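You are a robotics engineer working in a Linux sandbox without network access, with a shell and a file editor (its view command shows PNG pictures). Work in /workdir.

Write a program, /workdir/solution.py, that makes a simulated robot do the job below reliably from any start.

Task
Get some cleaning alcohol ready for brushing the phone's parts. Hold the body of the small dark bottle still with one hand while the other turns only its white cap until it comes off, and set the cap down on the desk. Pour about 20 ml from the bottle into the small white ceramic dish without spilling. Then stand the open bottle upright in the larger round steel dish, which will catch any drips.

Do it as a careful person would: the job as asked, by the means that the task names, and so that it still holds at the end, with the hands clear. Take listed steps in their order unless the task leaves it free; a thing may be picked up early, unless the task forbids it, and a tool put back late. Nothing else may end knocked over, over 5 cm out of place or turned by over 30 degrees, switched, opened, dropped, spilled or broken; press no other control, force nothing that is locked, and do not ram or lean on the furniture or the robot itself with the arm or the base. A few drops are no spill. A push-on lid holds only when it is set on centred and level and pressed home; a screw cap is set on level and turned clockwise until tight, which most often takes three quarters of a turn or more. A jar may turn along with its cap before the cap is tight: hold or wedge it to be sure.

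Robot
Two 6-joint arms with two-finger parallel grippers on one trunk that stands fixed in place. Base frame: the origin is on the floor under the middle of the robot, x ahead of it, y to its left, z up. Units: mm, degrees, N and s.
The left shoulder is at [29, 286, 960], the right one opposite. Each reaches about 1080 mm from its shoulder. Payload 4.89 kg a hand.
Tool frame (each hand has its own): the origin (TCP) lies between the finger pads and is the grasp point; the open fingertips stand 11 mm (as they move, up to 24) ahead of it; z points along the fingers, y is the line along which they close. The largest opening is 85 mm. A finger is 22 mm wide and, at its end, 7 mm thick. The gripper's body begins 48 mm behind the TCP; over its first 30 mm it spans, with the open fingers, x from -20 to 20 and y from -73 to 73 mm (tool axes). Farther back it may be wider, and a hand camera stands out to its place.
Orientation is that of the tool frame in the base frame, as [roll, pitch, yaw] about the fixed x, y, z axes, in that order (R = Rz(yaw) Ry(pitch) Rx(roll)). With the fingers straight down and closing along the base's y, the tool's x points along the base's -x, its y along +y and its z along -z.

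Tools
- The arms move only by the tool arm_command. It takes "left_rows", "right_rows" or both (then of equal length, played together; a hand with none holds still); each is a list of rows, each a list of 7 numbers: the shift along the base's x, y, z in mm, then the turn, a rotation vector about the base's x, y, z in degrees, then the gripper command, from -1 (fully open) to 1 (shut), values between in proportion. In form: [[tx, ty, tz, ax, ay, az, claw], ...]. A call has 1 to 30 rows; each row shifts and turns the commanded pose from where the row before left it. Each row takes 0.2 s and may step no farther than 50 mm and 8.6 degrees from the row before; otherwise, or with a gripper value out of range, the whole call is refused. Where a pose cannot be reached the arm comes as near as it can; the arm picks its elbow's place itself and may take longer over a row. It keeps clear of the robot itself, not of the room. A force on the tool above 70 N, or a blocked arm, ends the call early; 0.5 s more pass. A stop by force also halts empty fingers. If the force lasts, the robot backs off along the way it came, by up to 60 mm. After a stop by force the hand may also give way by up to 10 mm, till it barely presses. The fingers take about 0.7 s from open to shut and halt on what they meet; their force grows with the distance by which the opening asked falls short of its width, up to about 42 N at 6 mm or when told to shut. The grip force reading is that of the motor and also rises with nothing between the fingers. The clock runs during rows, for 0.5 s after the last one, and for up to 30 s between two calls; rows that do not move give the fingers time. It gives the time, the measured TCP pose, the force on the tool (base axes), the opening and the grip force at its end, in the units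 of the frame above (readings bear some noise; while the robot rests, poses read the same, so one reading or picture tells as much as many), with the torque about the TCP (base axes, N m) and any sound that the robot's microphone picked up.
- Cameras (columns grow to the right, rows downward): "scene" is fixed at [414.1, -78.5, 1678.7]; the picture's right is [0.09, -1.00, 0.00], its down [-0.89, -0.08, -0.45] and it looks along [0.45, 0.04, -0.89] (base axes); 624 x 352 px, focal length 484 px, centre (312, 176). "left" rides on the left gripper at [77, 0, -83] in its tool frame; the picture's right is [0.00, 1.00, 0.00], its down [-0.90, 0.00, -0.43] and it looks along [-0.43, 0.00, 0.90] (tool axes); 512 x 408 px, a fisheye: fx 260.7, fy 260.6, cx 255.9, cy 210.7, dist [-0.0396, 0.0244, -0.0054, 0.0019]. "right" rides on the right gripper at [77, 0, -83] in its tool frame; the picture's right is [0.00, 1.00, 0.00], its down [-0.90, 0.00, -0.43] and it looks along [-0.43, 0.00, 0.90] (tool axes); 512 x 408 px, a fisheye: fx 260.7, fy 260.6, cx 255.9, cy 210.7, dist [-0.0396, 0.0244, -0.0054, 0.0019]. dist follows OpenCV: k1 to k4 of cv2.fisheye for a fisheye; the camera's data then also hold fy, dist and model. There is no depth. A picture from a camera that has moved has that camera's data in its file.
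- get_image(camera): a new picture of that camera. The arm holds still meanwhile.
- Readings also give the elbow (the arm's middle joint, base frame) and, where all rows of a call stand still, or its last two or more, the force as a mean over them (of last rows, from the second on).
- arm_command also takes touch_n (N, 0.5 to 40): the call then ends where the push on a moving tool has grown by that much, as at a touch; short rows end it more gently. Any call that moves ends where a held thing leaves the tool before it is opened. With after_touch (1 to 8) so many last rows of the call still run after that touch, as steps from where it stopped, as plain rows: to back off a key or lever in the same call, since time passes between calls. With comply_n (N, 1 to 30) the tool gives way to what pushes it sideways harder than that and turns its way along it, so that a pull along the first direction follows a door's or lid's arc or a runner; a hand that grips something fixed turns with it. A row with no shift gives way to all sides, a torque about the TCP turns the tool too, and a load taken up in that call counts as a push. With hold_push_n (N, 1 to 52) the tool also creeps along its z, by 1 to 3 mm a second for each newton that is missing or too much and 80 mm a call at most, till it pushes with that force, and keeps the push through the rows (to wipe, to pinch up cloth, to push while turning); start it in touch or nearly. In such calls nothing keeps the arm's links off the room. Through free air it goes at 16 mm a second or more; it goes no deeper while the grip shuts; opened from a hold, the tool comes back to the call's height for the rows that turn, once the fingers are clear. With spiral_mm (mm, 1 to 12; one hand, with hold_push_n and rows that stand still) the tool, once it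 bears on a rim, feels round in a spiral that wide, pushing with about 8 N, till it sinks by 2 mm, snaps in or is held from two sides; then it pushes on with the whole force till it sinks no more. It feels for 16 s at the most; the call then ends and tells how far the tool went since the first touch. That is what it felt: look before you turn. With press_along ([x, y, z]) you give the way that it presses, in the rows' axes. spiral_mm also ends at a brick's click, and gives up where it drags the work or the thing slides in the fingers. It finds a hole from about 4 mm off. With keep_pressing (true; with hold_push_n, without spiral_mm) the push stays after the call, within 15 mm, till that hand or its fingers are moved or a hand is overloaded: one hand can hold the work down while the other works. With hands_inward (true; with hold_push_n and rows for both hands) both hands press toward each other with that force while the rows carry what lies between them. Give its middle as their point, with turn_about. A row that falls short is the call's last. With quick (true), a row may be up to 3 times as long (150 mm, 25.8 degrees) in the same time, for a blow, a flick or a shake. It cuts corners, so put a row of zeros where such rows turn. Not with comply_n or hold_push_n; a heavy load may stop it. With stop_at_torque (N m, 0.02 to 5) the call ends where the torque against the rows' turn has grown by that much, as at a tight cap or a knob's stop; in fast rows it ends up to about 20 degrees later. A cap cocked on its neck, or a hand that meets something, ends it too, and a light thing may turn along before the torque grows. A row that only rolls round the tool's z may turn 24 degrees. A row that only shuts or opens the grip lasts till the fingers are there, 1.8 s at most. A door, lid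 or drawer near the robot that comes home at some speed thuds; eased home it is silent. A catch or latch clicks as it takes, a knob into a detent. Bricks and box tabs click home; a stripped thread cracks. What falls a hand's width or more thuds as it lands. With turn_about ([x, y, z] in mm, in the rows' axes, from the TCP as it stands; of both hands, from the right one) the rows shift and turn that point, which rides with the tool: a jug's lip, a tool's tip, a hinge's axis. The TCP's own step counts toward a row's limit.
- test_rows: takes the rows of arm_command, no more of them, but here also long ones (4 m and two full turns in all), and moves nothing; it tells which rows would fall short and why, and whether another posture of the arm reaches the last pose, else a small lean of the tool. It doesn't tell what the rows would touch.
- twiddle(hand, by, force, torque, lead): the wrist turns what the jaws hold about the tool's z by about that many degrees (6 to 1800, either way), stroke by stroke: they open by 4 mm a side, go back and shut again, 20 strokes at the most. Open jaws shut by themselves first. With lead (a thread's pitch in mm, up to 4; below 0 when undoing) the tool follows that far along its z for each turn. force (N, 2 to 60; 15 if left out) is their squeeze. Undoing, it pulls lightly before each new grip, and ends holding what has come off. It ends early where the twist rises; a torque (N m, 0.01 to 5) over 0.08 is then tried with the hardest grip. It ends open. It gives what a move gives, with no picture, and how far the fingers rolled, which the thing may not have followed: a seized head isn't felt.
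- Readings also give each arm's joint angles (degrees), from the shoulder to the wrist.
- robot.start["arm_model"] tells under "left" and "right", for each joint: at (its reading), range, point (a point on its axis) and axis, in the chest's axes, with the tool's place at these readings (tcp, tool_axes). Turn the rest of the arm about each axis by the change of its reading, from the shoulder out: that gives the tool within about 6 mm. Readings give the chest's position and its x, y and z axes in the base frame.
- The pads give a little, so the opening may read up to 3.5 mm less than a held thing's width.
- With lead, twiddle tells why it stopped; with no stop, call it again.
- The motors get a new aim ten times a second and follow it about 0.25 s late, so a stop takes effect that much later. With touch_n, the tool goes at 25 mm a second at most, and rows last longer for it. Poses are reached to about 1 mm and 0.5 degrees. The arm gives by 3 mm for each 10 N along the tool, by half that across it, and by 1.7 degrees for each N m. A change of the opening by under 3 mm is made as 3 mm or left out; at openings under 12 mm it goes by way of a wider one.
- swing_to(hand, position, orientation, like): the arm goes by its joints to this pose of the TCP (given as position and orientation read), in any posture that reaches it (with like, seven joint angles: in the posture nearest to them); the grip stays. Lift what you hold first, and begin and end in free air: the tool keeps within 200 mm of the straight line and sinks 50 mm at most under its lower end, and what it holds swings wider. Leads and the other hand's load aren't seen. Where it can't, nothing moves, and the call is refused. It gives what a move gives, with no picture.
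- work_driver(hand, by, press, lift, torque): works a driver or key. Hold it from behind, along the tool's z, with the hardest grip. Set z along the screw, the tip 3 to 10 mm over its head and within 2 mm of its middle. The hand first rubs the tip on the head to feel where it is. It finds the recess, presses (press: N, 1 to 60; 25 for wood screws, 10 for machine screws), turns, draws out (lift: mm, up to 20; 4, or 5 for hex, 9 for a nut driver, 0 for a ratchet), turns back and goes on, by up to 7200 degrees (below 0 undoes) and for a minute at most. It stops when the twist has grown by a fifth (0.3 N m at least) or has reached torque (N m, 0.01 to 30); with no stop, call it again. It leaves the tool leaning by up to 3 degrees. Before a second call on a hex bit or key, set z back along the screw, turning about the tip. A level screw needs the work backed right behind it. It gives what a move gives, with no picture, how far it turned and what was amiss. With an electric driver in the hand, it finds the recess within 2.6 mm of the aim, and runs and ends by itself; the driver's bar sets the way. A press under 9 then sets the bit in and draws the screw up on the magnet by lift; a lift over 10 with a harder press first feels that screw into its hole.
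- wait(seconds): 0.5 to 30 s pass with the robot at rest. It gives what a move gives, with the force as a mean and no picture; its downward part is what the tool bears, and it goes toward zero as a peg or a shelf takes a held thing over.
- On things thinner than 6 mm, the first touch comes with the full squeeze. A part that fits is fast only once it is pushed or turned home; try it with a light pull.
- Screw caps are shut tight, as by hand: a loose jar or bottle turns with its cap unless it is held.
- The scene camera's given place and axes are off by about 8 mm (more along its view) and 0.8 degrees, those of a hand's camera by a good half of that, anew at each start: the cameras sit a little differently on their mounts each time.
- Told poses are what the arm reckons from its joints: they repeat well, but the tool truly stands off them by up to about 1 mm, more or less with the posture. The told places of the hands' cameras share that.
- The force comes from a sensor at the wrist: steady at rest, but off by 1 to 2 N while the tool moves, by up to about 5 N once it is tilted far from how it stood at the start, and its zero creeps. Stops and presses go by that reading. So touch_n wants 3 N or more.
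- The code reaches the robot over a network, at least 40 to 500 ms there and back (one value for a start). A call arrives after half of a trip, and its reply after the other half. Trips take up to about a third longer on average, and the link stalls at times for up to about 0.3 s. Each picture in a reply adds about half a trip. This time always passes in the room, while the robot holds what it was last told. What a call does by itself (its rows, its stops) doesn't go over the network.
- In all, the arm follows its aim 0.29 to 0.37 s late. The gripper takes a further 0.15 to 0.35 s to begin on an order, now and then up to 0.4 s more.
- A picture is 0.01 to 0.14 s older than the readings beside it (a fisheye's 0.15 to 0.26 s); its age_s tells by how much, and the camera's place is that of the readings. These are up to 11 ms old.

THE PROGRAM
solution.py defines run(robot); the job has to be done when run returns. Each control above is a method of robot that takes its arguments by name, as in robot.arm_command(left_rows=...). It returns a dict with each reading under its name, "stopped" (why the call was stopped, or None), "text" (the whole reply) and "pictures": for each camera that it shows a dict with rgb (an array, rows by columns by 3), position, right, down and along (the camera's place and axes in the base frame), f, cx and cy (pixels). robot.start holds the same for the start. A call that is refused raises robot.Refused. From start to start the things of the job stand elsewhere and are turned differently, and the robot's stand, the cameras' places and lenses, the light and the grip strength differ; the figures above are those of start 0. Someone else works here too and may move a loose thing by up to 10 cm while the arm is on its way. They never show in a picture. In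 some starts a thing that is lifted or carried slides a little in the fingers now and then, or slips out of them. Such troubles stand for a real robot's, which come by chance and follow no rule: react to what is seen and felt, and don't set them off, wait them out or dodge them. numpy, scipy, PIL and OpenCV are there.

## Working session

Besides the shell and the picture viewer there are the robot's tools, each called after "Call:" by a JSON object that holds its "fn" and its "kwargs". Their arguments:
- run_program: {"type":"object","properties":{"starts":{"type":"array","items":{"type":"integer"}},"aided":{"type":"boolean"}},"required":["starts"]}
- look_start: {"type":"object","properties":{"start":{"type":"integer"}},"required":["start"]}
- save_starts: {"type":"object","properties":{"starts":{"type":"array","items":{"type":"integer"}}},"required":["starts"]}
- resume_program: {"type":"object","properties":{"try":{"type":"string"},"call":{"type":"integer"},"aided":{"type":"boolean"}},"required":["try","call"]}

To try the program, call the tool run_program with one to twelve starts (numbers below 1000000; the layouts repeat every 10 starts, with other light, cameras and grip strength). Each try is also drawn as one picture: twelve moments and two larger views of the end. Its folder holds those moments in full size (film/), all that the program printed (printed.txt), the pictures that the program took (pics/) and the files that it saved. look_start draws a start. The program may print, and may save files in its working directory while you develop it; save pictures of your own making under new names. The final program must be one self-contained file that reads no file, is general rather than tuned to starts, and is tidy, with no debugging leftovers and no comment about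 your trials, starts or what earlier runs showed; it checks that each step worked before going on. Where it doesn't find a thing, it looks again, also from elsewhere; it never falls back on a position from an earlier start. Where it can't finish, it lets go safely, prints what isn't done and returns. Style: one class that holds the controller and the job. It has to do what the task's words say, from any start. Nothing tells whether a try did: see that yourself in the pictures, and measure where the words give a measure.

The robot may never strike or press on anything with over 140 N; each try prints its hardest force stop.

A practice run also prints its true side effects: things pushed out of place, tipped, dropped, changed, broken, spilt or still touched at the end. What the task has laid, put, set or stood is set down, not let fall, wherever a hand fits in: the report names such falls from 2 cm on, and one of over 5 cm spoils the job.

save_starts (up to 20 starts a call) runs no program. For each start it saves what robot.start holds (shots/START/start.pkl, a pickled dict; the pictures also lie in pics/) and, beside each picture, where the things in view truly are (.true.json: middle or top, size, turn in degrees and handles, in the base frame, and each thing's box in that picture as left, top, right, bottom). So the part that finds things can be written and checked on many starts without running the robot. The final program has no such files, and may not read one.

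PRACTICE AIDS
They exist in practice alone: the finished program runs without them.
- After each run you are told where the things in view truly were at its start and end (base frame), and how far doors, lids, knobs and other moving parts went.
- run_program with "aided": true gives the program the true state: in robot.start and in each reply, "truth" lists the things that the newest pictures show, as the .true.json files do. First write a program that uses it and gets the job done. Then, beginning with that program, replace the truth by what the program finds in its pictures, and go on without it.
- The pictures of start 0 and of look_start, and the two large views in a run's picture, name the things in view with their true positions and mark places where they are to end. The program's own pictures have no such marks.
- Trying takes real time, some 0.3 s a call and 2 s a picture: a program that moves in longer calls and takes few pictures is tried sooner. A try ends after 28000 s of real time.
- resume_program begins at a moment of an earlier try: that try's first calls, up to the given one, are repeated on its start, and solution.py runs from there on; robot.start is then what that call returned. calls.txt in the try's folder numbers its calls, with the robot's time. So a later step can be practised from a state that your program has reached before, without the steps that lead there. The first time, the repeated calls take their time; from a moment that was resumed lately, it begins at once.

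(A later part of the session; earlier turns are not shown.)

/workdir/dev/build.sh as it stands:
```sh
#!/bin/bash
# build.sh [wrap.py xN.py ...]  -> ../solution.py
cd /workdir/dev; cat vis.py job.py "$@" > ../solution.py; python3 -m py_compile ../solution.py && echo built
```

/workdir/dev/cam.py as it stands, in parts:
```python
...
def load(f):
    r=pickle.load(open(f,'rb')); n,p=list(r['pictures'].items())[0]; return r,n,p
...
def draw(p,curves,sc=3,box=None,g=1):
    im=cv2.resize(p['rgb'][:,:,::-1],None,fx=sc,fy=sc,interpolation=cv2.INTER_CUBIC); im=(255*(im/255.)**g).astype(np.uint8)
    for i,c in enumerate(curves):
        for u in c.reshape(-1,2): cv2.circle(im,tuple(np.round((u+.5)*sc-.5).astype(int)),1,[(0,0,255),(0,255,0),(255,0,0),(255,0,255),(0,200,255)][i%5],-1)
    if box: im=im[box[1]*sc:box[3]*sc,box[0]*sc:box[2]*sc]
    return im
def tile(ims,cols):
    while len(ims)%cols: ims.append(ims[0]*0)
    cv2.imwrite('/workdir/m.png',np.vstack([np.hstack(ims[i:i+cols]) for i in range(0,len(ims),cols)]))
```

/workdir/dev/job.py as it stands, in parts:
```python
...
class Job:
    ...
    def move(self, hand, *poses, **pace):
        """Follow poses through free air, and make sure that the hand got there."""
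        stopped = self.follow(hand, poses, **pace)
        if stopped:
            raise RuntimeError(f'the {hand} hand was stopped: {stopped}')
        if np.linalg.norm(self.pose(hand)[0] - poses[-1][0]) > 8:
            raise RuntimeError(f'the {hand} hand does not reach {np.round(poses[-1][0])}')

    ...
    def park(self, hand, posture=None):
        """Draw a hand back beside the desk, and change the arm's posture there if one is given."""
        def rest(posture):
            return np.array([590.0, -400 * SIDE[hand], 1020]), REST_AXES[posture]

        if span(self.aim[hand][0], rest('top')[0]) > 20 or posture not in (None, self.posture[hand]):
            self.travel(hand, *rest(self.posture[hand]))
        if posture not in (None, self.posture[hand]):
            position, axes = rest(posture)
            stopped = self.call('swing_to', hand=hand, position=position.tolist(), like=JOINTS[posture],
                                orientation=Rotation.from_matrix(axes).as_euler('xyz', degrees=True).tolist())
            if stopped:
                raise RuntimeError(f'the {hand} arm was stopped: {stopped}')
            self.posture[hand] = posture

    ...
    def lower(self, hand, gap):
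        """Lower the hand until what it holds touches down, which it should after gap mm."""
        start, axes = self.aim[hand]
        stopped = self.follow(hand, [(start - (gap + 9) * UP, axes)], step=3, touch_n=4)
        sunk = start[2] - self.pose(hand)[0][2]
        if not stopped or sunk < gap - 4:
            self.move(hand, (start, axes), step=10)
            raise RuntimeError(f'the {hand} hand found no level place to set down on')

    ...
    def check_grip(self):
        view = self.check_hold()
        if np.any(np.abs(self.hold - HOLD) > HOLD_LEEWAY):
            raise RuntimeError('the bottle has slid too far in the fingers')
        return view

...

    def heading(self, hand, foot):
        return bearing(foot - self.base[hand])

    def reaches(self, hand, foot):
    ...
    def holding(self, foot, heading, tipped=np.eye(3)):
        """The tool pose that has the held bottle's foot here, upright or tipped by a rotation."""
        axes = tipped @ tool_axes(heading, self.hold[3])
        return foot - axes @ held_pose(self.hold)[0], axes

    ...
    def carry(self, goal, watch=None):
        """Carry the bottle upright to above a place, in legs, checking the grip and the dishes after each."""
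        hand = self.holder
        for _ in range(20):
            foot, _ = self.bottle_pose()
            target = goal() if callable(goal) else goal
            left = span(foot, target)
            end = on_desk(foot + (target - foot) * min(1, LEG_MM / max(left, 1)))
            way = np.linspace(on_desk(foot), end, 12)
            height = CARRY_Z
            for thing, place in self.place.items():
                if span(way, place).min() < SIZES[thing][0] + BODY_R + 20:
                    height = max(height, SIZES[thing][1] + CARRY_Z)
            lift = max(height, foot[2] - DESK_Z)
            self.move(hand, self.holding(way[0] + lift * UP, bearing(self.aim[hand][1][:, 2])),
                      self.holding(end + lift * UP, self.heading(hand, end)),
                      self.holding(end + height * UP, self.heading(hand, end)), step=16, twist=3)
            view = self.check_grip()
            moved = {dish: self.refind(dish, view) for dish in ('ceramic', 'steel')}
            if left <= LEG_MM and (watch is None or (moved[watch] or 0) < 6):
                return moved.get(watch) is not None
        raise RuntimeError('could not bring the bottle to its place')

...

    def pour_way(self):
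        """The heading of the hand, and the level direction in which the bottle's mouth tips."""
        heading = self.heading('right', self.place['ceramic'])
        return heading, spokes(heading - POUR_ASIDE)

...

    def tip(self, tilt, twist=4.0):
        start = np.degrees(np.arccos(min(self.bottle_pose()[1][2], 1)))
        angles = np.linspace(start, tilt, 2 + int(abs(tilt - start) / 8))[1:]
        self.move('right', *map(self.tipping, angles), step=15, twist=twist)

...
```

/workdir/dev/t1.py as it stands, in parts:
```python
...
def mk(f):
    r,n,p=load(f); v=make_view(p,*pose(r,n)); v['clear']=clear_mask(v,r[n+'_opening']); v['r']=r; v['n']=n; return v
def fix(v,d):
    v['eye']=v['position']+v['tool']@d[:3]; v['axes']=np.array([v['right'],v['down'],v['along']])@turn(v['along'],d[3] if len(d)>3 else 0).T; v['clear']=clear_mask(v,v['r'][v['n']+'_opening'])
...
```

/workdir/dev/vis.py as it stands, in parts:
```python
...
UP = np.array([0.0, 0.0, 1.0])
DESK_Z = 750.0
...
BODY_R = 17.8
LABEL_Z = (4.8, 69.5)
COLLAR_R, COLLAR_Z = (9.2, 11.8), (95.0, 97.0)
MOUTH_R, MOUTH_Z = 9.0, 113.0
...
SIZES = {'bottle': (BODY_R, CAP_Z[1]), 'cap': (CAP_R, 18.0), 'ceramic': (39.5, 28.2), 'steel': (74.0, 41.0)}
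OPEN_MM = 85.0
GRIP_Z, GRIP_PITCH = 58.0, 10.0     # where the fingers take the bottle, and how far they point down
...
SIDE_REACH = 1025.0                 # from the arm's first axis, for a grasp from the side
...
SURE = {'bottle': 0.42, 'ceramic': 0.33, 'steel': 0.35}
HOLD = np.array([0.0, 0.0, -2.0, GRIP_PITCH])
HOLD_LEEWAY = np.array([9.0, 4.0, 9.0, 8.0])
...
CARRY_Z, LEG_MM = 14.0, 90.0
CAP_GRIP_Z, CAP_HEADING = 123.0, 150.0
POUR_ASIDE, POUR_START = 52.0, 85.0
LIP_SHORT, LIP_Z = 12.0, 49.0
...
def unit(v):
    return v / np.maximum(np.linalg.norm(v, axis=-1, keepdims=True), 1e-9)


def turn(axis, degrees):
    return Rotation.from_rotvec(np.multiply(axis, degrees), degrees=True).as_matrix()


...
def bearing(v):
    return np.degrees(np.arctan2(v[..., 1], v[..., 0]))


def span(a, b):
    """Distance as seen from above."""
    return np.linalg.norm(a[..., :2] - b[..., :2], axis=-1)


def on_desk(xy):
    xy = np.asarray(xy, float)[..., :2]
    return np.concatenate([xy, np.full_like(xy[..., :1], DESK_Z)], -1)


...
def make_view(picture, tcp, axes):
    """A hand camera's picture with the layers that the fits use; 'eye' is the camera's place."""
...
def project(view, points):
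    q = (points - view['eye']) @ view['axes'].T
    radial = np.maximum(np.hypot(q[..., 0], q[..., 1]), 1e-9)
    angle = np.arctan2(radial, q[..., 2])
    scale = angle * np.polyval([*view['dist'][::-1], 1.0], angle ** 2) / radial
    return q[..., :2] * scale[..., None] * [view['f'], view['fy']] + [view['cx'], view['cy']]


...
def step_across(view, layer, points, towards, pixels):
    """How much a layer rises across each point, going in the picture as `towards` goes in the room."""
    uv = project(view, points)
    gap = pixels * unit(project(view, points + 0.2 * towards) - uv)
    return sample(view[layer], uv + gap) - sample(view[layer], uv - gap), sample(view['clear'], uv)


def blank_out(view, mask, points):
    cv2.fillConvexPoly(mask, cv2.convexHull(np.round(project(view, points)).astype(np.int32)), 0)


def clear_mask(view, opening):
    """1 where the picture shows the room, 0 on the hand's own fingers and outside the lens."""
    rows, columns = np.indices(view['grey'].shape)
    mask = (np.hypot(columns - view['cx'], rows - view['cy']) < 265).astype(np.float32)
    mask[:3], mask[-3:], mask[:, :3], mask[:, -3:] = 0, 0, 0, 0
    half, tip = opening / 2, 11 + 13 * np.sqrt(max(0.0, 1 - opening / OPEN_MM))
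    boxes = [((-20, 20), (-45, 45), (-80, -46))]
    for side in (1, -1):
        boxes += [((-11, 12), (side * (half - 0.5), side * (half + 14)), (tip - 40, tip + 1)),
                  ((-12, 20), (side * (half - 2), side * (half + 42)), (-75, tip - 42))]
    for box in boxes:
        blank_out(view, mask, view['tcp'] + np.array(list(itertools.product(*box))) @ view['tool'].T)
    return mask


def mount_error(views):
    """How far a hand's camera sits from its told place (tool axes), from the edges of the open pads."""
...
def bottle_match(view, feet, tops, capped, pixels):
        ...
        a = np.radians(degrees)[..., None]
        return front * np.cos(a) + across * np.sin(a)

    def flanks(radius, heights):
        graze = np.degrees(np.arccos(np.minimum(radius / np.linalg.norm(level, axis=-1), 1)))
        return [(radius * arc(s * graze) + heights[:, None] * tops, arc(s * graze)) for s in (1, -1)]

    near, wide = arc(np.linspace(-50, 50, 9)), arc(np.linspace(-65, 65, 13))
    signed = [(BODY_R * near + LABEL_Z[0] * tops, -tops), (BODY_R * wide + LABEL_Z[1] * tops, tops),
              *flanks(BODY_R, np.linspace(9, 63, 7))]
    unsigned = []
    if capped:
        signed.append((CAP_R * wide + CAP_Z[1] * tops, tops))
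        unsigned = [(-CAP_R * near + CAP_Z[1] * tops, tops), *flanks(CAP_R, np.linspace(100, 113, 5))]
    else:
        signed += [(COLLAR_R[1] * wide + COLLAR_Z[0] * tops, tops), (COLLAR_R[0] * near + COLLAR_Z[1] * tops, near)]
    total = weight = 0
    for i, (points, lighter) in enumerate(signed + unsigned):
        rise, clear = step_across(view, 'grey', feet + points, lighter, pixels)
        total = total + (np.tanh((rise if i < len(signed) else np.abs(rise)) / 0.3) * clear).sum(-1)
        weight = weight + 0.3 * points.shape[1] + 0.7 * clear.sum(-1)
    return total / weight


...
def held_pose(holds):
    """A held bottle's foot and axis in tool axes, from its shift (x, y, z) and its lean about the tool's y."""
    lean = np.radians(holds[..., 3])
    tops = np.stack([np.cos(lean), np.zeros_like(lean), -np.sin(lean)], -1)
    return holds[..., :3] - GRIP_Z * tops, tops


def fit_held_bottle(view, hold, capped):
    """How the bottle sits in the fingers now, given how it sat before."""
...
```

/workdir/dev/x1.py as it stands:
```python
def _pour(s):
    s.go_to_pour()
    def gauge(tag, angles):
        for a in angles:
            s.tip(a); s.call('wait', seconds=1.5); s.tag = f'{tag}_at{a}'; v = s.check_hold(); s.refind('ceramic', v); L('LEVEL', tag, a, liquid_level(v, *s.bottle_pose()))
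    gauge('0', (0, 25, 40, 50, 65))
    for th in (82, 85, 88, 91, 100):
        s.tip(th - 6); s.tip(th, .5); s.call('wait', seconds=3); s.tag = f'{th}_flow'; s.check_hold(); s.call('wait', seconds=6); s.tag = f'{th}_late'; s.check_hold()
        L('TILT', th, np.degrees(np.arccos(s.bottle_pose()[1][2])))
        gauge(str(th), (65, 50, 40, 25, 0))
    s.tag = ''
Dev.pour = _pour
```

```bash
cd /workdir; sed -n '8,75p' runs/010_start30/log.txt | cut -c1-230; ls runs/010_start30/*.pkl | wc -l
```

```text
   locate bottle 2 [842.8 -51.9] 0.76 err [1.8 1.1]
   locate ceramic 2 [ 781.9 -262.5] 0.63 err [-0.1  1.5]
   locate steel 2 [825.9 183.1] 0.60 err [0.9 2.1]
#10 t17 grasp/take_bottle arm_c r [620.8 -30.  980. ] [179.7 -54.6  20.1] F [-0.3 -0.9  1.1] o 85.1 0.1 q [ 25  24   0  88 -13 -94   3]  
#11 t20 move/travel arm_c r [ 732.8 -104.9  862.6] [178.4 -79.7  26.8] F [-0.2 -0.6  0.9] o 85.1 0.1 q [ 10  36   0 103  39 -75  -3]  
 look v003 right take_bottle mount [-1.2 -1.5  0.6]
   fit bottle [841.9 -52.1] 0.68 err [0.9 0.9]
#14 t23 move/grasp arm_c r [799.1 -73.1 816.3] [178.4 -79.6  26.8] F [-0.8 -0.8  1.3] o 85.1 0.0 q [ 12  48   0  89  36 -77  -3]  
 look v004 right take_bottle mount [-0.8 -1.4  0.2]
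   fit bottle [841.5 -52.8] 0.72 err [0.5 0.2]
#17 t26 move/grasp arm_c r [844.4 -51.6 807.6] [178.4 -79.6  26.8] F [ 0.  -0.4  1. ] o 85.1 0.0 q [ 13  54   0  79  32 -78  -3]  
 look v005 right take_bottle mount [-0.8 -1.4  0.2]
   fit bottle [840.6 -53.8] 0.52 err [-0.4 -0.8]
#20 t29 grasp/take_bottle arm_c r [844.4 -51.8 807.9] [179.6 -79.6  25.7] F [-0.6 -1.3  1. ] o 34.3 31.0 q [ 13  54   0  79  32 -78  -2]  
 look v006 right check_grip mount [-0.8 -1.4  0.2]
   held [-0.8  0.5 -3.7 10.8] 0.55 tilt 0.4 err [ 0.2 -0.9 -0.7] true tilt 0
#23 t32 move/offer_cap arm_c r [837.4 -46.6 822. ] [125.2 -80.3  79. ] F [-0.9 -0.5  0.3] o 34.3 31.7 q [ 14  52   0  82  39 -80  -9]  
#24 t34 unscrew/open_bottle arm_c l [ 589.7  400.5 1020.2] [-180.    0.  180.] F [ 0.  -0.1  0.3] o 44.6 0.0 q [-12   5   0 103 108  90 -13]  
 look v007 right check_grip mount [-0.8 -1.4  0.2]
   held [-0.2  0.3 -4.5 11. ] 0.64 tilt 9.6 err [-0.3 -0.2 -0.1] true tilt 9
#27 t39 move/travel arm_c l [819.  -40.4 926. ] [-179.7    9.5  150. ] F [-0.2  0.3  0.2] o 44.6 0.0 q [ 22  55   0  42 107  88  -8]  
#28 t41 move/unscrew arm_c l [824.7 -43.4 886.8] [-179.7    9.6  150.1] F [ 0.1  0.2 -0.6] o 44.6 0.0 q [ 22  58   0  43 111  88  -8]  
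#29 t64 open_bottle/attempt twidd l [822.5 -41.4 895.3] [-177.4   -8.8  -50. ] F [ 0.2  0.5 -0.5] o 23.8 31.4 q [ 22  57   0  43 109  88 152] it has come off its thread and is still held 
      TEXT fingers rolled: -340.0 strokes: 3 stopped: it has come off its thread and is still held
#30 t66 move/unscrew arm_c l [818.  -38.7 929.6] [-177.4   -8.8  -50. ] F [ 0.4 -0.3 -0.6] o 23.8 31.9 q [ 22  55   0  42 106  88 152]  
#31 t72 move/lay_cap arm_c l [795.1  62.1 785.6] [179.7   0.1 150.3] F [0.3 0.7 0. ] o 23.8 31.7 q [ 17  56   0  60 116  90 -13]  
#32 t74 lower/lay_cap arm_c l [795.4  62.1 775.1] [179.7   0.1 150.3] F [0.2 0.4 1.4] o 23.8 31.7 q [ 17  57   0  60 117  90 -13] stopped in row 6 (left hand): the force on the tool changed by as much as was asked; the commanded p
      TEXT left joints allow a turn about the tool's z of: [160.0, -180.0] stopped in row 6 (left hand): the force on the tool changed by as much as was asked; the commanded pose now lies on the row's line, as far along as the too
#33 t75 lay_cap/open_bottle arm_c l [795.4  62.1 775.1] [179.7   0.1 150.3] F [0.4 0.5 0.6] o 40.3 0.1 q [ 17  57   0  60 117  90 -13]  
#34 t77 move/lay_cap arm_c l [792.7  61.6 835.5] [-180.    -0.3  149.8] F [ 0.5  0.7 -0.2] o 40.3 0.1 q [ 17  53   0  58 110  90 -14]  
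#35 t80 move/travel arm_c l [ 589.5  400.3 1020.2] [-179.8    0.   179.6] F [-0.3  0.5  0.1] o 40.3 0.1 q [-13   5   0 103 108  90 -13]  
#36 t83 move/carry arm_c r [ 790.  -120.8  822.1] [178.5 -79.   23.8] F [-0.1  0.3  0.7] o 34.3 31.5 q [  8  45   0  95  38 -76  -3]  
 look v008 right check_grip mount [-0.8 -1.4  0.2]
   held [-7.   0.2 -0.2  8.2] 0.67 tilt 2.8 err [ 1.6  0.3 -6.4] true tilt 1
   fit ceramic [ 781.9 -260.5] 0.06 err [-0.1  3.5]
   locate ceramic 1 [ 892.4 -229.2] 0.25 err [110.4  34.8]
   fit steel [825.  185.1] 0.68 err [0.  4.1]
#39 t87 move/carry arm_c r [ 730.9 -191.9  829.5] [178.  -81.6  20.6] F [-0.6 -0.2  1.8] o 34.3 31.3 q [  2  38   0 111  50 -74  -3]  
 look v009 right check_grip mount [-0.8 -1.4  0.2]
   held [-10.4   0.5   0.3   3.2] 0.71 tilt 5.2 err [  1.8   0.2 -10.4] true tilt 2
LET GO Traceback (most recent call last):
  File "solution.py", line 847, in go_to_pour
    self.carry(lambda: self.place['ceramic'] - POUR_START * self.pour_way()[1], 'ceramic')
    ~~~~~~~~~~^^^^^^^^^^^^^^^^^^^^^^^^^^^^^^^^^^^^^^^^^^^^^^^^^^^^^^^^^^^^^^^^^^^^^^^^^^^^
  File "solution.py", line 703, in carry
    view = self.check_grip()
  File "solution.py", line 600, in check_grip
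    raise RuntimeError('the bottle has slid too far in the fingers')
RuntimeError: the bottle has slid too far in the fingers

#42 t90 move/put_bottle_aside arm_c r [ 784.6 -178.7  832.4] [177.7 -86.8  20.5] F [-0.5 -0.9  1. ] o 34.3 31.8 q [  4  43   0 103  53 -75  -1]  
 look v010 right put_bottle_aside mount [-0.8 -1.4  0.2]
   held [-11.3   0.4   1.1   2.5] 0.72 tilt 0.7 err [  4.1   0.8 -11.3] true tilt 7
#45 t93 move/stand_bottle arm_c r [ 784.3 -178.9  828.6] [174.  -87.6  24.3] F [ 0.6 -0.7  1.2] o 34.3 31.8 q [  4  44   0 103  54 -75  -1]  
 look v011 right stand_bottle mount [-0.8 -1.4  0.2]
   held [-10.6   0.3   1.1   3.2] 0.71 tilt 0.9 err [  4.1   1.  -10.7] true tilt 8
#48 t95 move/stand_bottle arm_c r [ 784.6 -179.1  825.7] [177.6 -86.8  20.7] F [-0.1 -0.4  0.9] o 34.3 31.7 q [  4  44   0 103  53 -75  -1]  
#49 t97 lower/stand_bottle arm_c r [ 784.5 -178.9  810.3] [177.5 -86.8  20.7] F [ 0.4 -1.4  1.2] o 34.3 32.0 q [  4  46   0 103  55 -75  -1]  
#50 t98 move/lower arm_c r [ 784.2 -178.7  825.9] [177.6 -86.8  20.7] F [-0.1 -1.1  0.7] o 34.3 31.7 q [  4  44   0 103  53 -75  -1]  
#51 t101 move/travel arm_c r [ 590.1 -399.1 1020.1] [179.8 -55.    0.1] F [ 0.5 -1.1  0.3] o 34.3 31.8 q [-20   0   0 112 -15 -74 -12]  
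#52 t108 move/carry arm_c r [ 612.1 -330.3  832.5] [177.8 -86.9  11.4] F [ 0.8 -0.4  0.7] o 34.3 31.5 q [-16  30   0 138  74 -65  -2]  
 look v012 right check_grip mount [-0.8 -1.4  0.2]
   held [-11.2   0.4   1.    3. ] 0.72 tilt 0.1 err [  3.7   0.3 -10.2] true tilt 7
LET GO Traceback (most recent call last):
  File "solution.py", line 847, in go_to_pour
    self.carry(lambda: self.place['ceramic'] - POUR_START * self.pour_way()[1], 'ceramic')
    ~~~~~~~~~~^^^^^^^^^^^^^^^^^^^^^^^^^^^^^^^^^^^^^^^^^^^^^^^^^^^^^^^^^^^^^^^^^^^^^^^^^^^^
  File "solution.py", line 703, in carry
17
```

```bash
cd /workdir/dev; cat > d.py <<'E'
from vis import *
import glob,pickle,time,sys
from cam import draw,tile
np.set_printoptions(precision=1,suppress=True,linewidth=170)
N={'bottle':'alcohol bottle','ceramic':'small wash dish','steel':'steel parts dish'}
def ld(f):
    if '*' in f: f=sorted(glob.glob(f))[0]
    r=pickle.load(open(f,'rb')); k=r['view']; v=make_view(k,k['tcp'],k['tool']); v['eye']=k['eye']; v['clear']=clear_mask(v,r['opening']); v['r']=r; v['file']=f; return v
def bp(v,hold):
    f,t=held_pose(np.array(hold,float)); return v['tcp']+v['tool']@f,v['tool']@t
def rings(v,foot,top,C):
    to=v['eye']-foot; fr=unit(to-(to@top)*top); ac=np.cross(top,fr); a=np.radians(np.arange(0,360,8))[:,None]; ring=fr*np.cos(a)+ac*np.sin(a)
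    return [project(v,foot+r*ring+z*top) for r,z in C]
def truth(v,k): 
    t=v['r']['truth'].get(N[k]); return None if t is None else on_desk(t['centre'])
E
cat > t10.py <<'E'
from d import *
ims=[]
for n,h in (('007',[-.3,.3,-4.2,11]),('008',[-.3,.3,-4.2,11]),('009',[-.3,.3,-4.2,11]),('009',[-10.4,.5,.3,3.2])):
    v=ld(f'../runs/010_start30/v{n}*'); ims.append(draw(v,rings(v,*bp(v,h),[(BODY_R,LABEL_Z[0]),(BODY_R,LABEL_Z[1]),(COLLAR_R[0],COLLAR_Z[1]),(COLLAR_R[1],COLLAR_Z[0]),(9,113)]),3,(200,130,330,408),.7))
tile(ims,4)
E
python3 t10.py
```

```text
(no output)
```

View /workdir/m.png

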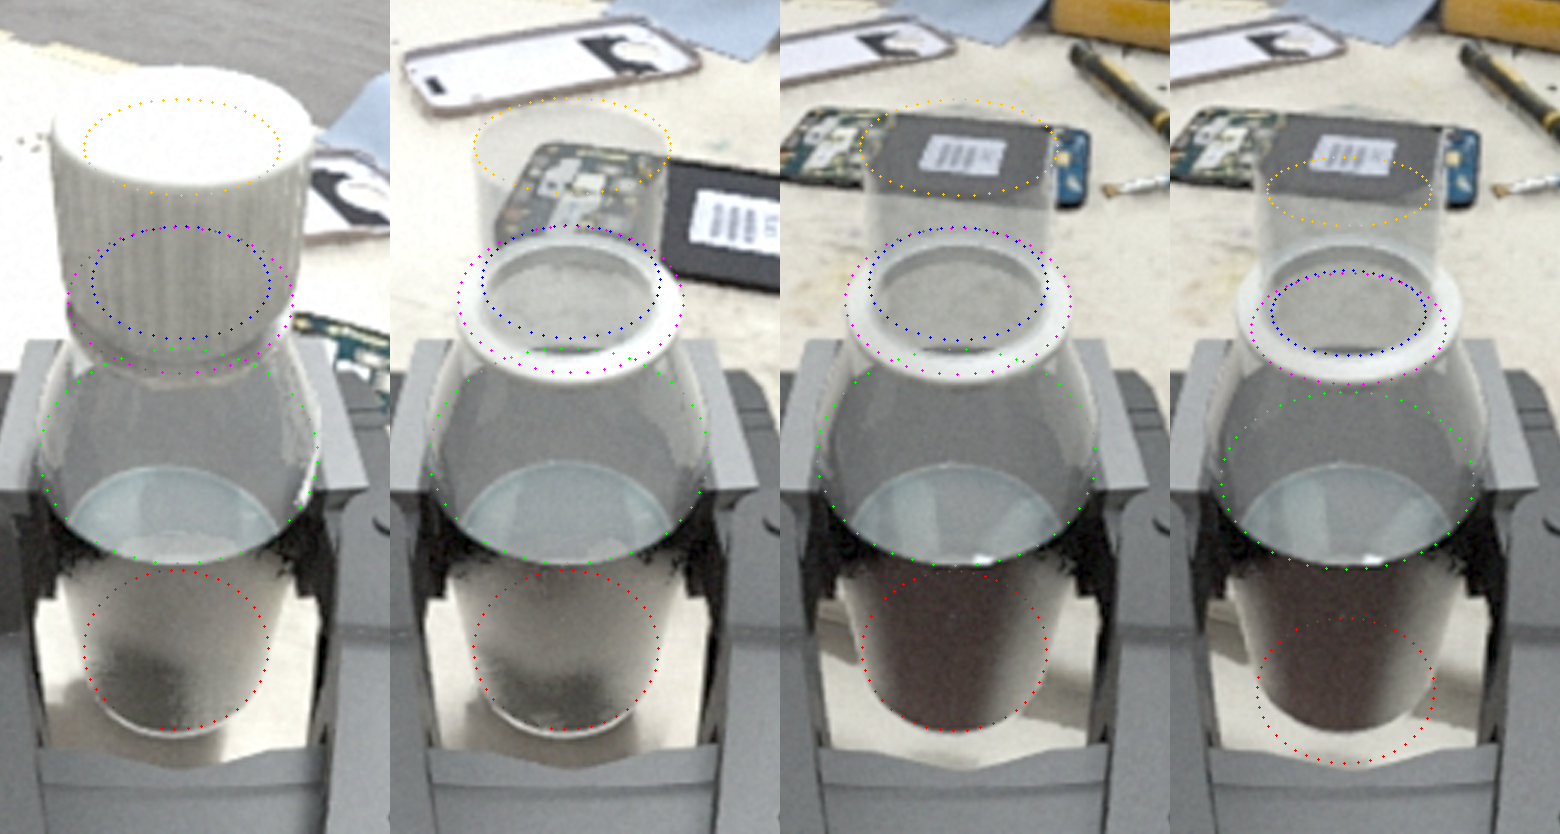

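```bash
cd /workdir/dev; cat > t10.py <<'E'
from d import *
h=[-.3,.3,-4.2,11]
V=[ld(f'../runs/010_start30/v{n:03d}*') for n in range(8,14)]
def scan(name,angs,sg,rs,zs,dirn):
    best=[]
    S=np.zeros((len(rs),len(zs)))
    for v in V:
        foot,top=bp(v,h); to=v['eye']-foot; fr=unit(to-(to@top)*top); ac=np.cross(top,fr); a=np.radians(angs)[:,None]; ring=fr*np.cos(a)+ac*np.sin(a)
        P=foot+rs[:,None,None,None]*ring+zs[:,None,None]*top
        S+=np.tanh(sg*step_across(v,'grey',P,ring if dirn=='r' else top,1.2)[0]/.3).mean(-1)/len(V)
    i,j=np.unravel_index(S.argmax(),S.shape); print(name,round(rs[i],2),round(zs[j],2),round(S.max(),2))
allr=np.arange(0,360,10.)
scan('inner all',allr,1,np.arange(7,11,.1),np.arange(92,99,.1),'r')
scan('inner near',np.linspace(-60,60,15),1,np.arange(7,11,.1),np.arange(92,99,.1),'r')
scan('inner far',np.linspace(120,240,15),1,np.array([9.]),np.arange(92,99,.1),'r')
scan('inner near9',np.linspace(-60,60,15),1,np.array([9.]),np.arange(92,99,.1),'r')
scan('outer near',np.linspace(-80,80,25),-1,np.arange(10,14,.1),np.arange(90,98,.1),'r')
scan('outer near11.8',np.linspace(-65,65,25),-1,np.array([11.8]),np.arange(90,98,.1),'r')
scan('lab top',np.linspace(-65,65,25),1,np.array([17.8]),np.arange(64,75,.1),'z')
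scan('lab far',np.r_[np.linspace(100,140,6),-np.linspace(100,140,6)],1,np.array([17.8]),np.arange(64,75,.1),'z')
scan('lab bot',np.linspace(-50,50,25),-1,np.array([17.8]),np.arange(-2,10,.1),'z')
ims=[]
for v in V[:2]:
    v=dict(v); v['rgb']=(v['rgb']*(.5+.5*v['clear'][...,None])).astype(np.uint8); ims.append(draw(v,[],1))
tile(ims,2)
E
python3 t10.py
```

```text
inner all 9.0 94.4 0.65
inner near 8.9 94.2 0.58
inner far 9.0 94.4 0.71
inner near9 9.0 94.4 0.58
outer near 11.7 93.6 0.69
outer near11.8 11.8 93.8 0.74
lab top 17.8 68.8 0.8
lab far 17.8 70.5 0.4
lab bot 17.8 4.2 0.78
```

View /workdir/m.png

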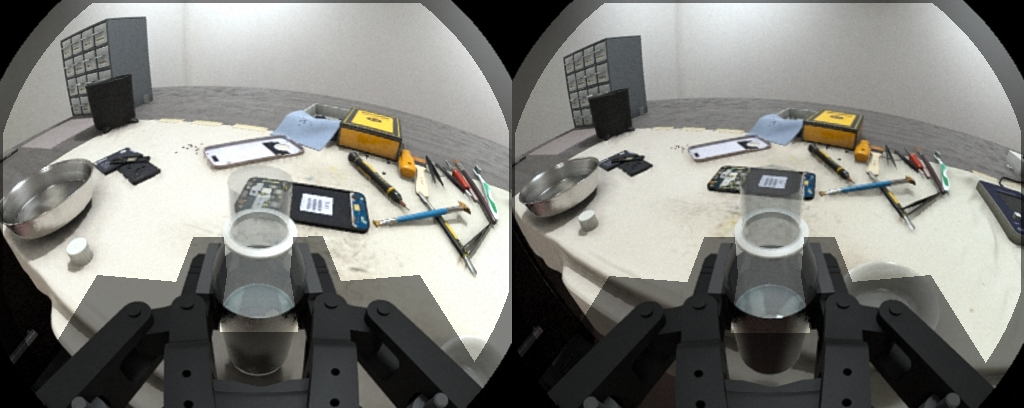

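```bash
cd /workdir/dev; python3 - <<'E'
s=open('vis.py').read()
a=s.index("    half, tip = opening / 2"); b=s.index("    return mask\n")
s=s[:a]+'''    half, tip = opening / 2, 10 + 13 * np.sqrt(max(0.0, 1 - opening / OPEN_MM))
    prisms = [(20, [(-40, -68), (40, -68), (-40, -100), (40, -100)]), (0, [(-30, -46), (30, -46), (0, -90)])]
    for s in (1, -1):
        prisms += [(11.5, [(s * half, tip), (s * (half + 8), tip), (s * half, tip - 40), (s * (half + 15), tip - 40)]),
                   (20, [(s * (half + 2), tip - 41), (s * (half + 12), tip - 38), (s * 9, -88), (s * 19, -88)]),
                   (13, [(s * (half + 8), tip - 38), (s * (half + 30), tip - 39), (s * 70, -85), (s * 20, -85)])]
    for width, outline in prisms:
        corners = np.array([(x, y, z) for x in (width, -12) for y, z in outline])
        blank_out(view, mask, view['tcp'] + corners @ view['tool'].T)
'''+s[b:]
s=s.replace("COLLAR_R, COLLAR_Z = (9.2, 11.8), (95.0, 97.0)","COLLAR_R, COLLAR_Z = (9.0, 11.8), (94.1, 94.7)")
s=s.replace("(COLLAR_R[0] * near + COLLAR_Z[1] * tops, near)]","\n                   *[(COLLAR_R[0] * side + COLLAR_Z[1] * tops, side) for side in (near, -wide)]]").replace("tops, tops), \n","tops, tops),\n")
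s=s.replace("LABEL_Z = (4.8, 69.5)","LABEL_Z = (4.6, 69.2)").replace("< 265)","< 278)")
open('vis.py','w').write(s)
E
cat > t11.py <<'E'
from d import *
import t1
ims=[]
V=[ld(f'../runs/010_start30/v{n:03d}*') for n in (5,9)]
for s in (21,25):
    W=[t1.mk(f) for f in sorted(glob.glob(f'../runs/006_start{s}/p0[2-7]_right*'))]; d=mount_error(W[:4])[0]
    for v in (W[3],W[5]): t1.fix(v,d); V.append(v)
for v in V:
    v=dict(v); im=(255*(v['rgb']/255.)**.6).astype(np.uint8); im[v['clear']<.5,1]//=2; v['rgb']=im; ims.append(draw(v,[],1))
tile(ims[::2]+ims[1::2],3)
h=HOLD
for n in range(6,15):
    v=ld(f'../runs/010_start30/v{n:03d}*'); h,q=fit_held_bottle(v,h,n<8); print(n,h,round(q,2))
E
python3 t11.py
```

```text
6 [-0.7  0.5 -3.6 11. ] 0.61
7 [-0.2  0.4 -4.5 11. ] 0.66
8 [-0.8  0.  -4.1 11. ] 0.71
9 [-0.8  0.7 -3.7 11. ] 0.72
10 [-0.3  0.3 -4.2 11. ] 0.75
11 [-0.3  0.4 -3.9 11. ] 0.73
12 [-0.6  0.5 -4.1 11. ] 0.76
13 [-0.8  0.4 -4.9 11.2] 0.73
14 [-0.8  0.5 -4.8 11.5] 0.72
```

View /workdir/m.png

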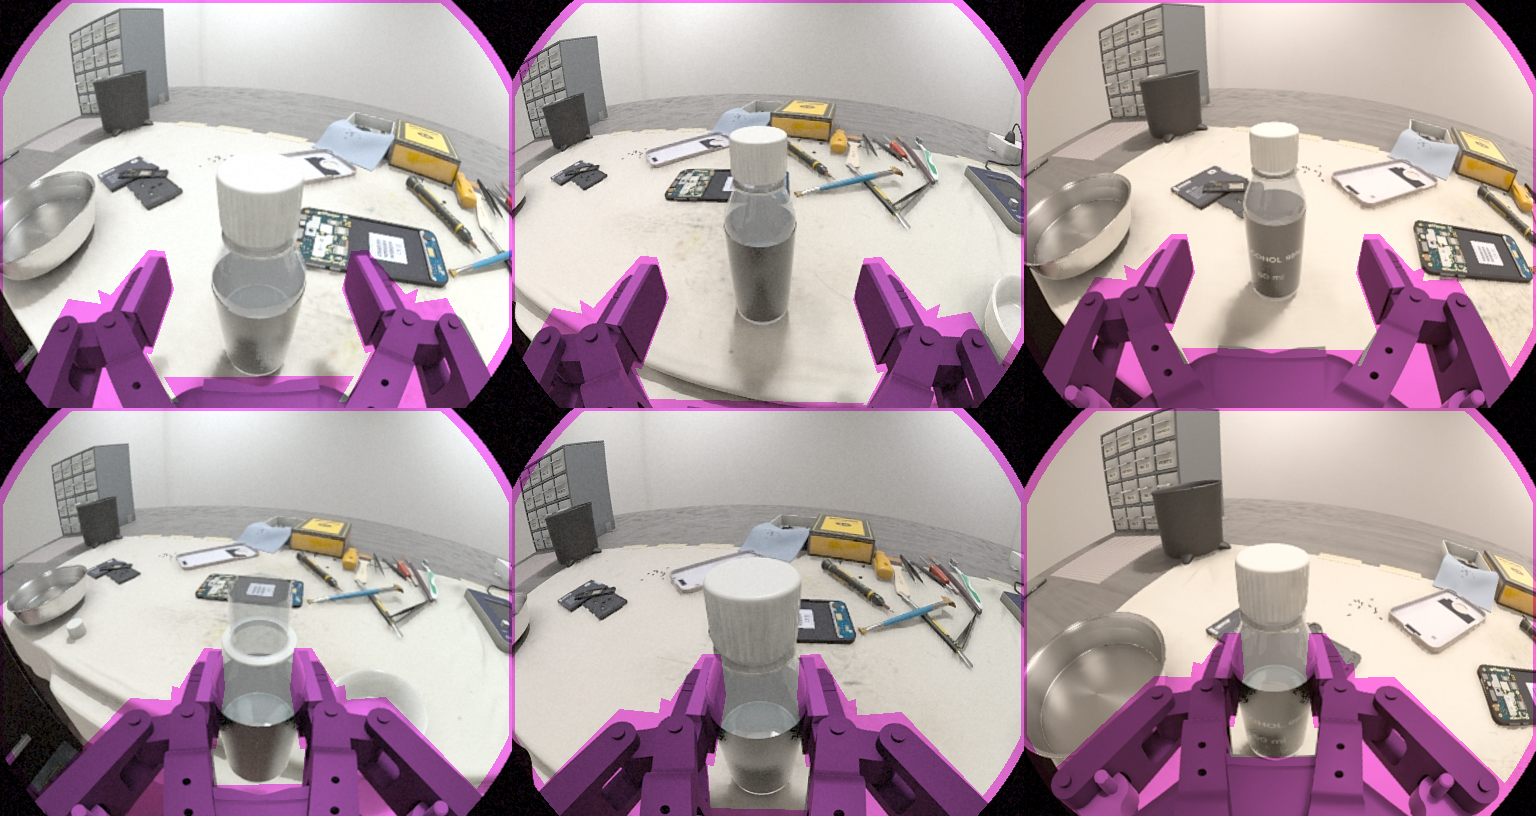

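```bash
cd /workdir/dev; python3 - <<'E'
s=open('job.py').read()
s=s.replace('''    def heading(self, hand, foot):
        return bearing(foot - self.base[hand])
''','''    def heading(self, hand, foot, watch=None):
        """Straight out from the arm, or turned as far as reach allows to keep a dish in the camera's view."""
        straight = bearing(foot - self.base[hand])
        if watch is None or span(foot, self.place[watch]) < 50:
            return straight
        aside = (bearing(self.place[watch] - foot) - straight + 180) % 360 - 180
        limit = np.clip((SIDE_REACH - 50 - span(foot, self.base[hand])) / 3, 0, 50)
        return straight + np.sign(aside) * np.clip(abs(aside) - 50, 0, limit)

    def clearance(self, way):
        """How high the bottle's foot has to be along these places."""
        return CARRY_Z + max([SIZES[thing][1] for thing, place in self.place.items()
                              if span(way, place).min() < SIZES[thing][0] + BODY_R + 20], default=0)
''')
a=s.index("            way = np.linspace(on_desk(foot), end, 12)"); b=s.index("            view = self.check_grip()\n            moved = {")
s=s[:a]+'''            height = self.clearance(np.linspace(foot, end, 12))
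            lift = max(height, foot[2] - DESK_Z)
            heading = self.heading(hand, end, watch)
            self.move(hand, self.holding(on_desk(foot) + lift * UP, bearing(self.aim[hand][1][:, 2])),
                      self.holding(end + lift * UP, heading), self.holding(end + height * UP, heading), step=16, twist=4)
'''+s[b:]
a=s.index("    def pour_way("); b=s.index("    def tip(")
s=s[:a]+'''    def pour_stand(self):
        return self.place['ceramic'] - POUR_START * POUR_WAY

    def tipping(self, tilt):
        """The tool pose that tips the bottle by this angle with its lip over the ceramic dish."""
        tipped = turn(np.cross(UP, POUR_WAY), tilt)
        sin, cos = np.sin(np.radians(tilt)), np.cos(np.radians(tilt))
        short = max(LIP_SHORT, POUR_START - MOUTH_R * cos - MOUTH_Z * sin)
        height = max(LIP_Z, self.clearance(self.pour_stand()) + MOUTH_Z * cos + (BODY_R - MOUTH_R) * sin)
        lip = self.place['ceramic'] - short * POUR_WAY + height * UP
        return self.holding(lip - tipped @ (MOUTH_Z * UP + MOUTH_R * POUR_WAY), POUR_HEADING, tipped)

'''+s[b:]
s=s.replace("self.carry(lambda: self.place['ceramic'] - POUR_START * self.pour_way()[1], 'ceramic')","self.carry(self.pour_stand, 'ceramic')")
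s=s.replace("(start - (gap + 9) * UP, axes)","(start - (gap + 20) * UP, axes)")
s=s.replace("""        if span(self.aim[hand][0], rest('top')[0]) > 20 or""","""        if hand == self.holder:
            return
        if span(self.aim[hand][0], rest('top')[0]) > 20 or""")
open('job.py','w').write(s)
s=open('vis.py').read()
s=s.replace("POUR_ASIDE, POUR_START = 52.0, 85.0","POUR_WAY, POUR_HEADING, POUR_START = np.array([0.0, -1.0, 0.0]), -32.0, 120.0")
s=s.replace("HOLD = np.array([0.0, 0.0, -2.0, GRIP_PITCH])","HOLD = np.array([0.0, 0.0, -1.0, GRIP_PITCH])")
open('vis.py','w').write(s)
E
./build.sh wrap.py x1.py
```

```text
built
```

Call:
{"fn": "run_program", "kwargs": {"starts": [30,35,37], "aided": true}}

```text
start 30: the program ran to its end; ended at 466 s after 287 calls; force stops 0; side effects: none; picture: runs/011_start30/film.png
truly, at the start (base frame, mm): alcohol bottle middle [841.0, -53.0, 806.0], turned 113.0 degrees; small wash dish middle [782.0, -264.0, 765.0], turned -15.0 degrees; steel parts dish middle [825.0, 181.0, 771.0], turned 18.0 degrees; bottle cap middle [841.0, -53.0, 857.0], turned 113.0 degrees; old phone battery middle [970.0, 200.0, 753.0], turned -16.0 degrees; black board cover middle [954.0, 130.0, 752.0], turned 159.0 degrees; speaker module middle [971.0, 165.0, 757.0], turned 26.0 degrees
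truly, at the end (base frame, mm): alcohol bottle middle [819.0, 19.0, 806.0], turned 105.0 degrees; small wash dish middle [782.0, -264.0, 765.0], turned -15.0 degrees; steel parts dish middle [854.0, 135.0, 771.0], turned 18.0 degrees; new phone battery middle [850.0, -650.0, 753.0], turned -78.0 degrees
truly, parts that move: curved tweezers leg turns from 0 (shut) to 6 (open) degrees: -0 at the start, -0 to -0 on the way, -0 at the end; long volume key slides from 0 (shut) to 1 (open) mm: -0 at the start, -0 to -0 on the way, -0 at the end; screwdriver swivel turns from 0 (shut) to 360 (open) degrees: 0 at the start, 0 to 0 on the way, 0 at the end; phone power key slides from 0 (shut) to 1 (open) mm: -0 at the start, -0 to -0 on the way, -0 at the end; charger switch slides from 0 (shut) to 14 (open) mm: 0 at the start, 0 to 0 on the way, 0 at the end; straight tweezers leg turns from 0 (shut) to 8 (open) degrees: -0 at the start, -0 to -0 on the way, -0 at the end
Trouble in standing the bottle in the steel dish: the steel dish is not seen
Trouble in standing the bottle in the steel dish: the steel dish is not seen
Trouble in standing the bottle in the steel dish: the steel dish is not seen
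Not done: standing the bottle in the steel dish

start 35: the program ran to its end; ended at 551 s after 292 calls; force stops 0; side effects: none; picture: runs/011_start35/film.png
truly, at the start (base frame, mm): alcohol bottle middle [820.0, 22.0, 806.0], turned -78.0 degrees; small wash dish middle [751.0, -277.0, 765.0], turned 71.0 degrees; steel parts dish middle [776.0, 228.0, 771.0], turned 84.0 degrees; bottle cap middle [820.0, 22.0, 857.0], turned -78.0 degrees
truly, at the end (base frame, mm): alcohol bottle middle [787.0, 107.0, 806.0], turned -69.0 degrees; small wash dish middle [751.0, -277.0, 765.0], turned 71.0 degrees; steel parts dish middle [776.0, 228.0, 771.0], turned 84.0 degrees; bottle cap middle [730.0, 114.0, 759.0], turned 101.0 degrees; curved tweezers middle [922.0, -380.0, 758.0], turned 138.0 degrees; curved tweezers leg middle [931.0, -379.0, 756.0], turned to -0.0 degrees (shut 0.0, open 6.0); customer phone middle [810.0, 660.0, 754.0], turned -78.0 degrees; metal spudger middle [931.0, -330.0, 754.0], turned -158.0 degrees; charger switch middle [925.0, -549.0, 770.0], slid to 0.0 (shut 0.0, open 14.0); blue double brush middle [938.0, -302.0, 759.0], turned -63.0 degrees
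truly, parts that move: curved tweezers leg turns from 0 (shut) to 6 (open) degrees: -0 at the start, -0 to -0 on the way, -0 at the end; charger switch slides from 0 (shut) to 14 (open) mm: 0 at the start, 0 to 0 on the way, 0 at the end; screwdriver swivel turns from 0 (shut) to 360 (open) degrees: 0 at the start, 0 to 0 on the way, 0 at the end; long volume key slides from 0 (shut) to 1 (open) mm: -0 at the start, -0 to -0 on the way, -0 at the end; phone power key slides from 0 (shut) to 1 (open) mm: -0 at the start, -0 to -0 on the way, -0 at the end; straight tweezers leg turns from 0 (shut) to 8 (open) degrees: -0 at the start, -0 to -0 on the way, -0 at the end
Trouble in standing the bottle in the steel dish: the steel dish is not seen
Trouble in standing the bottle in the steel dish: the steel dish is not seen
Trouble in standing the bottle in the steel dish: the steel dish is not seen
Not done: standing the bottle in the steel dish

start 37: the program ran to its end; ended at 152 s after 66 calls; force stops 0; side effects: alcohol bottle/cap is still touched; picture: runs/011_start37/film.png
truly, at the start (base frame, mm): alcohol bottle middle [902.0, 218.0, 806.0], turned 113.0 degrees; small wash dish middle [882.0, -239.0, 765.0], turned 100.0 degrees; steel parts dish middle [866.0, 340.0, 771.0], turned 82.0 degrees; bottle cap middle [902.0, 218.0, 857.0], turned 113.0 degrees
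truly, at the end (base frame, mm): alcohol bottle middle [852.0, 182.0, 806.0], turned 111.0 degrees; small wash dish middle [882.0, -239.0, 765.0], turned 100.0 degrees; steel parts dish middle [866.0, 340.0, 771.0], turned 82.0 degrees; bottle cap middle [589.0, 402.0, 1007.0], turned -48.0 degrees
truly, parts that move: screwdriver swivel turns from 0 (shut) to 360 (open) degrees: 0 at the start, 0 to 0 on the way, 0 at the end; long volume key slides from 0 (shut) to 1 (open) mm: -0 at the start, -0 to -0 on the way, -0 at the end; phone power key slides from 0 (shut) to 1 (open) mm: -0 at the start, -0 to -0 on the way, -0 at the end; curved tweezers leg turns from 0 (shut) to 6 (open) degrees: -0 at the start, -0 to -0 on the way, -0 at the end
Trouble in taking the cap off and setting it down: the left hand does not reach [838.  14. 786.]
Trouble in letting go: the left hand does not reach [838.  14. 786.]
CRASH Traceback (most recent call last):
  File "solution.py", line 641, in bottle_pose
    position, axes = self.pose(self.holder)
                     ~~~~~~~~~^^^^^^^^^^^^^
  File "solution.py", line 465, in pose
    return (np.array(self.now[hand + '_position'], float),
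                              ~~~~~^~~~~~~~~~~~~
TypeError: unsupported operand type(s) for +: 'NoneType' and 'str'
```

```bash
cd /workdir; for s in 30 35; do grep -E 'LEVEL|TILT' runs/011_start$s/log.txt | awk '{printf "%s ", $0; if(/TILT/) print ""}' | sed -E 's/LEVEL //g; s/([0-9]\.[0-9]{2})[0-9]+/\1/g'; echo; done; grep -n -B22 -m1 'LET GO' runs/011_start35/log.txt | cut -c1-200;  grep -B14 -m1 'LET GO' runs/011_start30/log.txt | cut -c1-200; grep -B6 -m1 'LET GO' runs/011_start37/log.txt | cut -c1-200
```

```text
0 0 (44.60, 0.06) 0 25 (44.60, 0.04) 0 40 (44.40, 0.04) 0 50 (44.60, 0.03) 0 65 (46.20, 0.02) TILT 82 81.73 
82 65 (44.60, 0.02) 82 50 (44.40, 0.02) 82 40 (44.20, 0.04) 82 25 (44.40, 0.04) 82 0 (44.40, 0.07) TILT 85 85.07 
85 65 (40.60, 0.02) 85 50 (40.60, 0.03) 85 40 (40.60, 0.04) 85 25 (40.80, 0.04) 85 0 (40.80, 0.06) TILT 88 87.67 
88 65 (29.40, 0.02) 88 50 (29.40, 0.03) 88 40 (29.00, 0.04) 88 25 (29.20, 0.06) 88 0 (29.60, 0.06) TILT 91 91.03 
91 65 (20.60, 0.02) 91 50 (21.40, 0.04) 91 40 (21.40, 0.05) 91 25 (21.20, 0.05) 91 0 (22.80, 0.05) TILT 100 99.77 
100 65 (34.20, 0.00) 100 50 (49.80, 0.00) 100 40 (29.80, 0.00) 100 25 (56.80, 0.00) 100 0 (60.00, 0.00) 
0 0 (45.80, 0.07) 0 25 (45.60, 0.05) 0 40 (45.20, 0.04) 0 50 (45.20, 0.03) 0 65 (46.40, 0.02) TILT 82 81.48 
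82 65 (46.20, 0.02) 82 50 (45.40, 0.03) 82 40 (45.00, 0.04) 82 25 (45.40, 0.05) 82 0 (45.60, 0.06) TILT 85 85.14 
85 65 (40.60, 0.02) 85 50 (40.20, 0.03) 85 40 (40.20, 0.04) 85 25 (40.40, 0.05) 85 0 (40.80, 0.07) TILT 88 87.90 
88 65 (29.40, 0.02) 88 50 (29.20, 0.04) 88 40 (29.00, 0.05) 88 25 (29.40, 0.06) 88 0 (29.60, 0.06) TILT 91 87.54 
91 65 (29.60, 0.02) 91 50 (29.20, 0.05) 91 40 (29.00, 0.05) 91 25 (29.00, 0.06) 91 0 (29.40, 0.06) TILT 100 100.06 
100 65 (23.40, 0.01) 100 50 (34.60, 0.01) 100 40 (37.80, 0.01) 100 25 (41.80, 0.01) 100 0 (45.20, 0.00) 
251-   locate ceramic 1 None 0.00 
252-   fit steel [774.8 230. ] 0.65 err [-1.2  2. ]
253-#210 t419 move/carry arm_c r [767.7 121.1 839.4] [-179.1  -72.8   36.5] F [2.9 0.4 0.2] o 33.2 35.4 q [ 26  54   0  68  14 -79  -3]  
254- look v053 right check_grip mount [-3.1  1.9  1.7]
255-   held [-1.8 -0.3 -8.1 17. ] 0.55 tilt 0.3 err [0.  0.2 0.8] true tilt 1
256-   fit ceramic [ 751.  -275.4] 0.00 err [0.  1.6]
257-   locate ceramic 1 None 0.00 
258-   fit steel [775.  231.5] 0.61 err [-1.   3.5]
259-#213 t423 move/carry arm_c r [769.6 211.6 862.2] [-179.7  -73.2   41.3] F [ 2.4 -0.1 -0.1] o 33.2 34.4 q [ 31  60   0  51   4 -80  -3]  
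260- look v054 right check_grip mount [-3.1  1.9  1.7]
261-   held [-1.8  0.1 -8.7 17. ] 0.66 tilt 0.2 err [0.1 0.6 0.5] true tilt 0
262-   fit ceramic [ 751.  -275.4] 0.00 err [0.  1.6]
263-   locate ceramic 1 None 0.00 
264-   fit steel [780.6 231.6] 0.16 err [4.6 3.6]
265-   locate steel 1 [905.4 251. ] 0.19 err [129.4  23. ]
266-#216 t427 move/carry arm_c r [769.8 227.  862.1] [-179.7  -73.2   41.8] F [1.9 0.2 0. ] o 33.2 34.8 q [ 32  62   0  47   2 -80  -3]  
267- look v055 right check_grip mount [-3.1  1.9  1.7]
268-   held [-1.6 -0.1 -8.6 17.2] 0.67 tilt 0.5 err [0.2 0.3 1.5] true tilt 0
269-   fit ceramic [ 751.  -275.4] 0.00 err [0.  1.6]
270-   locate ceramic 1 None 0.00 
271-   fit steel [778.8 229.1] 0.12 err [2.8 1.1]
272-   locate steel 1 [910. 252.] 0.19 err [134.  24.]
273:LET GO Traceback (most recent call last):
#208 t362 move/carry arm_c r [839.5 117.9 862.1] [179.1 -78.6  35.7] F [-0.3 -0.4  1.6] o 33.7 31.6 q [ 24  59   0  57  14 -79  -2]  
 look v052 right check_grip mount [-0.8 -1.4  0.2]
   held [ 0.1  0.2 -4.  10.8] 0.79 tilt 0.7 err [-0.5 -0.6 -0.3] true tilt 1
   fit ceramic [ 782. -263.] 0.00 err [0. 1.]
   locate ceramic 1 None 0.00 
   fit steel [855.9 136. ] 0.12 err [1.9 1. ]
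   locate steel 1 [831.8 247. ] 0.30 err [-22.2 112. ]
#211 t365 move/carry arm_c r [843.8 131.4 862.5] [177.9 -79.1  37.3] F [0.2 0.4 1.2] o 33.3 31.8 q [ 24  61   0  54  13 -80  -2]  
 look v053 right check_grip mount [-0.8 -1.4  0.2]
   held [-2.   0.1 -8.4 11.5] 0.79 tilt 0.7 err [-0.1 -0.6  0.7] true tilt 0
   fit ceramic [ 782. -263.] 0.00 err [0. 1.]
   locate ceramic 1 None 0.00 
   fit steel [869.1 135. ] 0.15 err [15.1  0. ]
   locate steel 1 [832.5 249.5] 0.28 err [-21.5 114.5]
LET GO Traceback (most recent call last):
#56 t102 move/travel arm_c l [851.1 180.7 912.1] [179.4   0.3 150.1] F [-0.3 -0.6  0.2] o 44.9 0.0 q [  8  51   0  50 102  90 -22]  
#57 t104 move/unscrew arm_c l [851.4 182.4 872. ] [179.4   0.1 150.1] F [-0.1  0.5  0. ] o 44.9 0.0 q [  8  52   0  53 106  90 -22]  
#58 t129 open_bottle/attempt twidd l [852.1 181.3 880.4] [-179.6   -0.1  -40.3] F [ 0.1  0.  -0.6] o 23.5 43.4 q [  8  52   0  52 105  90 147] it has come off its thread and is still held 
      TEXT fingers rolled: -350.0 strokes: 3 stopped: it has come off its thread and is still held
#59 t131 move/unscrew arm_c l [852.1 181.2 915.1] [-179.6   -0.1  -40.3] F [ 0.5 -0.4 -0.6] o 23.5 43.9 q [  8  51   0  50 101  90 147]  
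#60 t136 move/lay_cap arm_c l [838.9  14.  901.4] [179.8   0.1 150.1] F [-0.2 -0.2  0.1] o 23.5 44.4 q [ 19  62   0  30  92  90 -11]  
LET GO Traceback (most recent call last):
```

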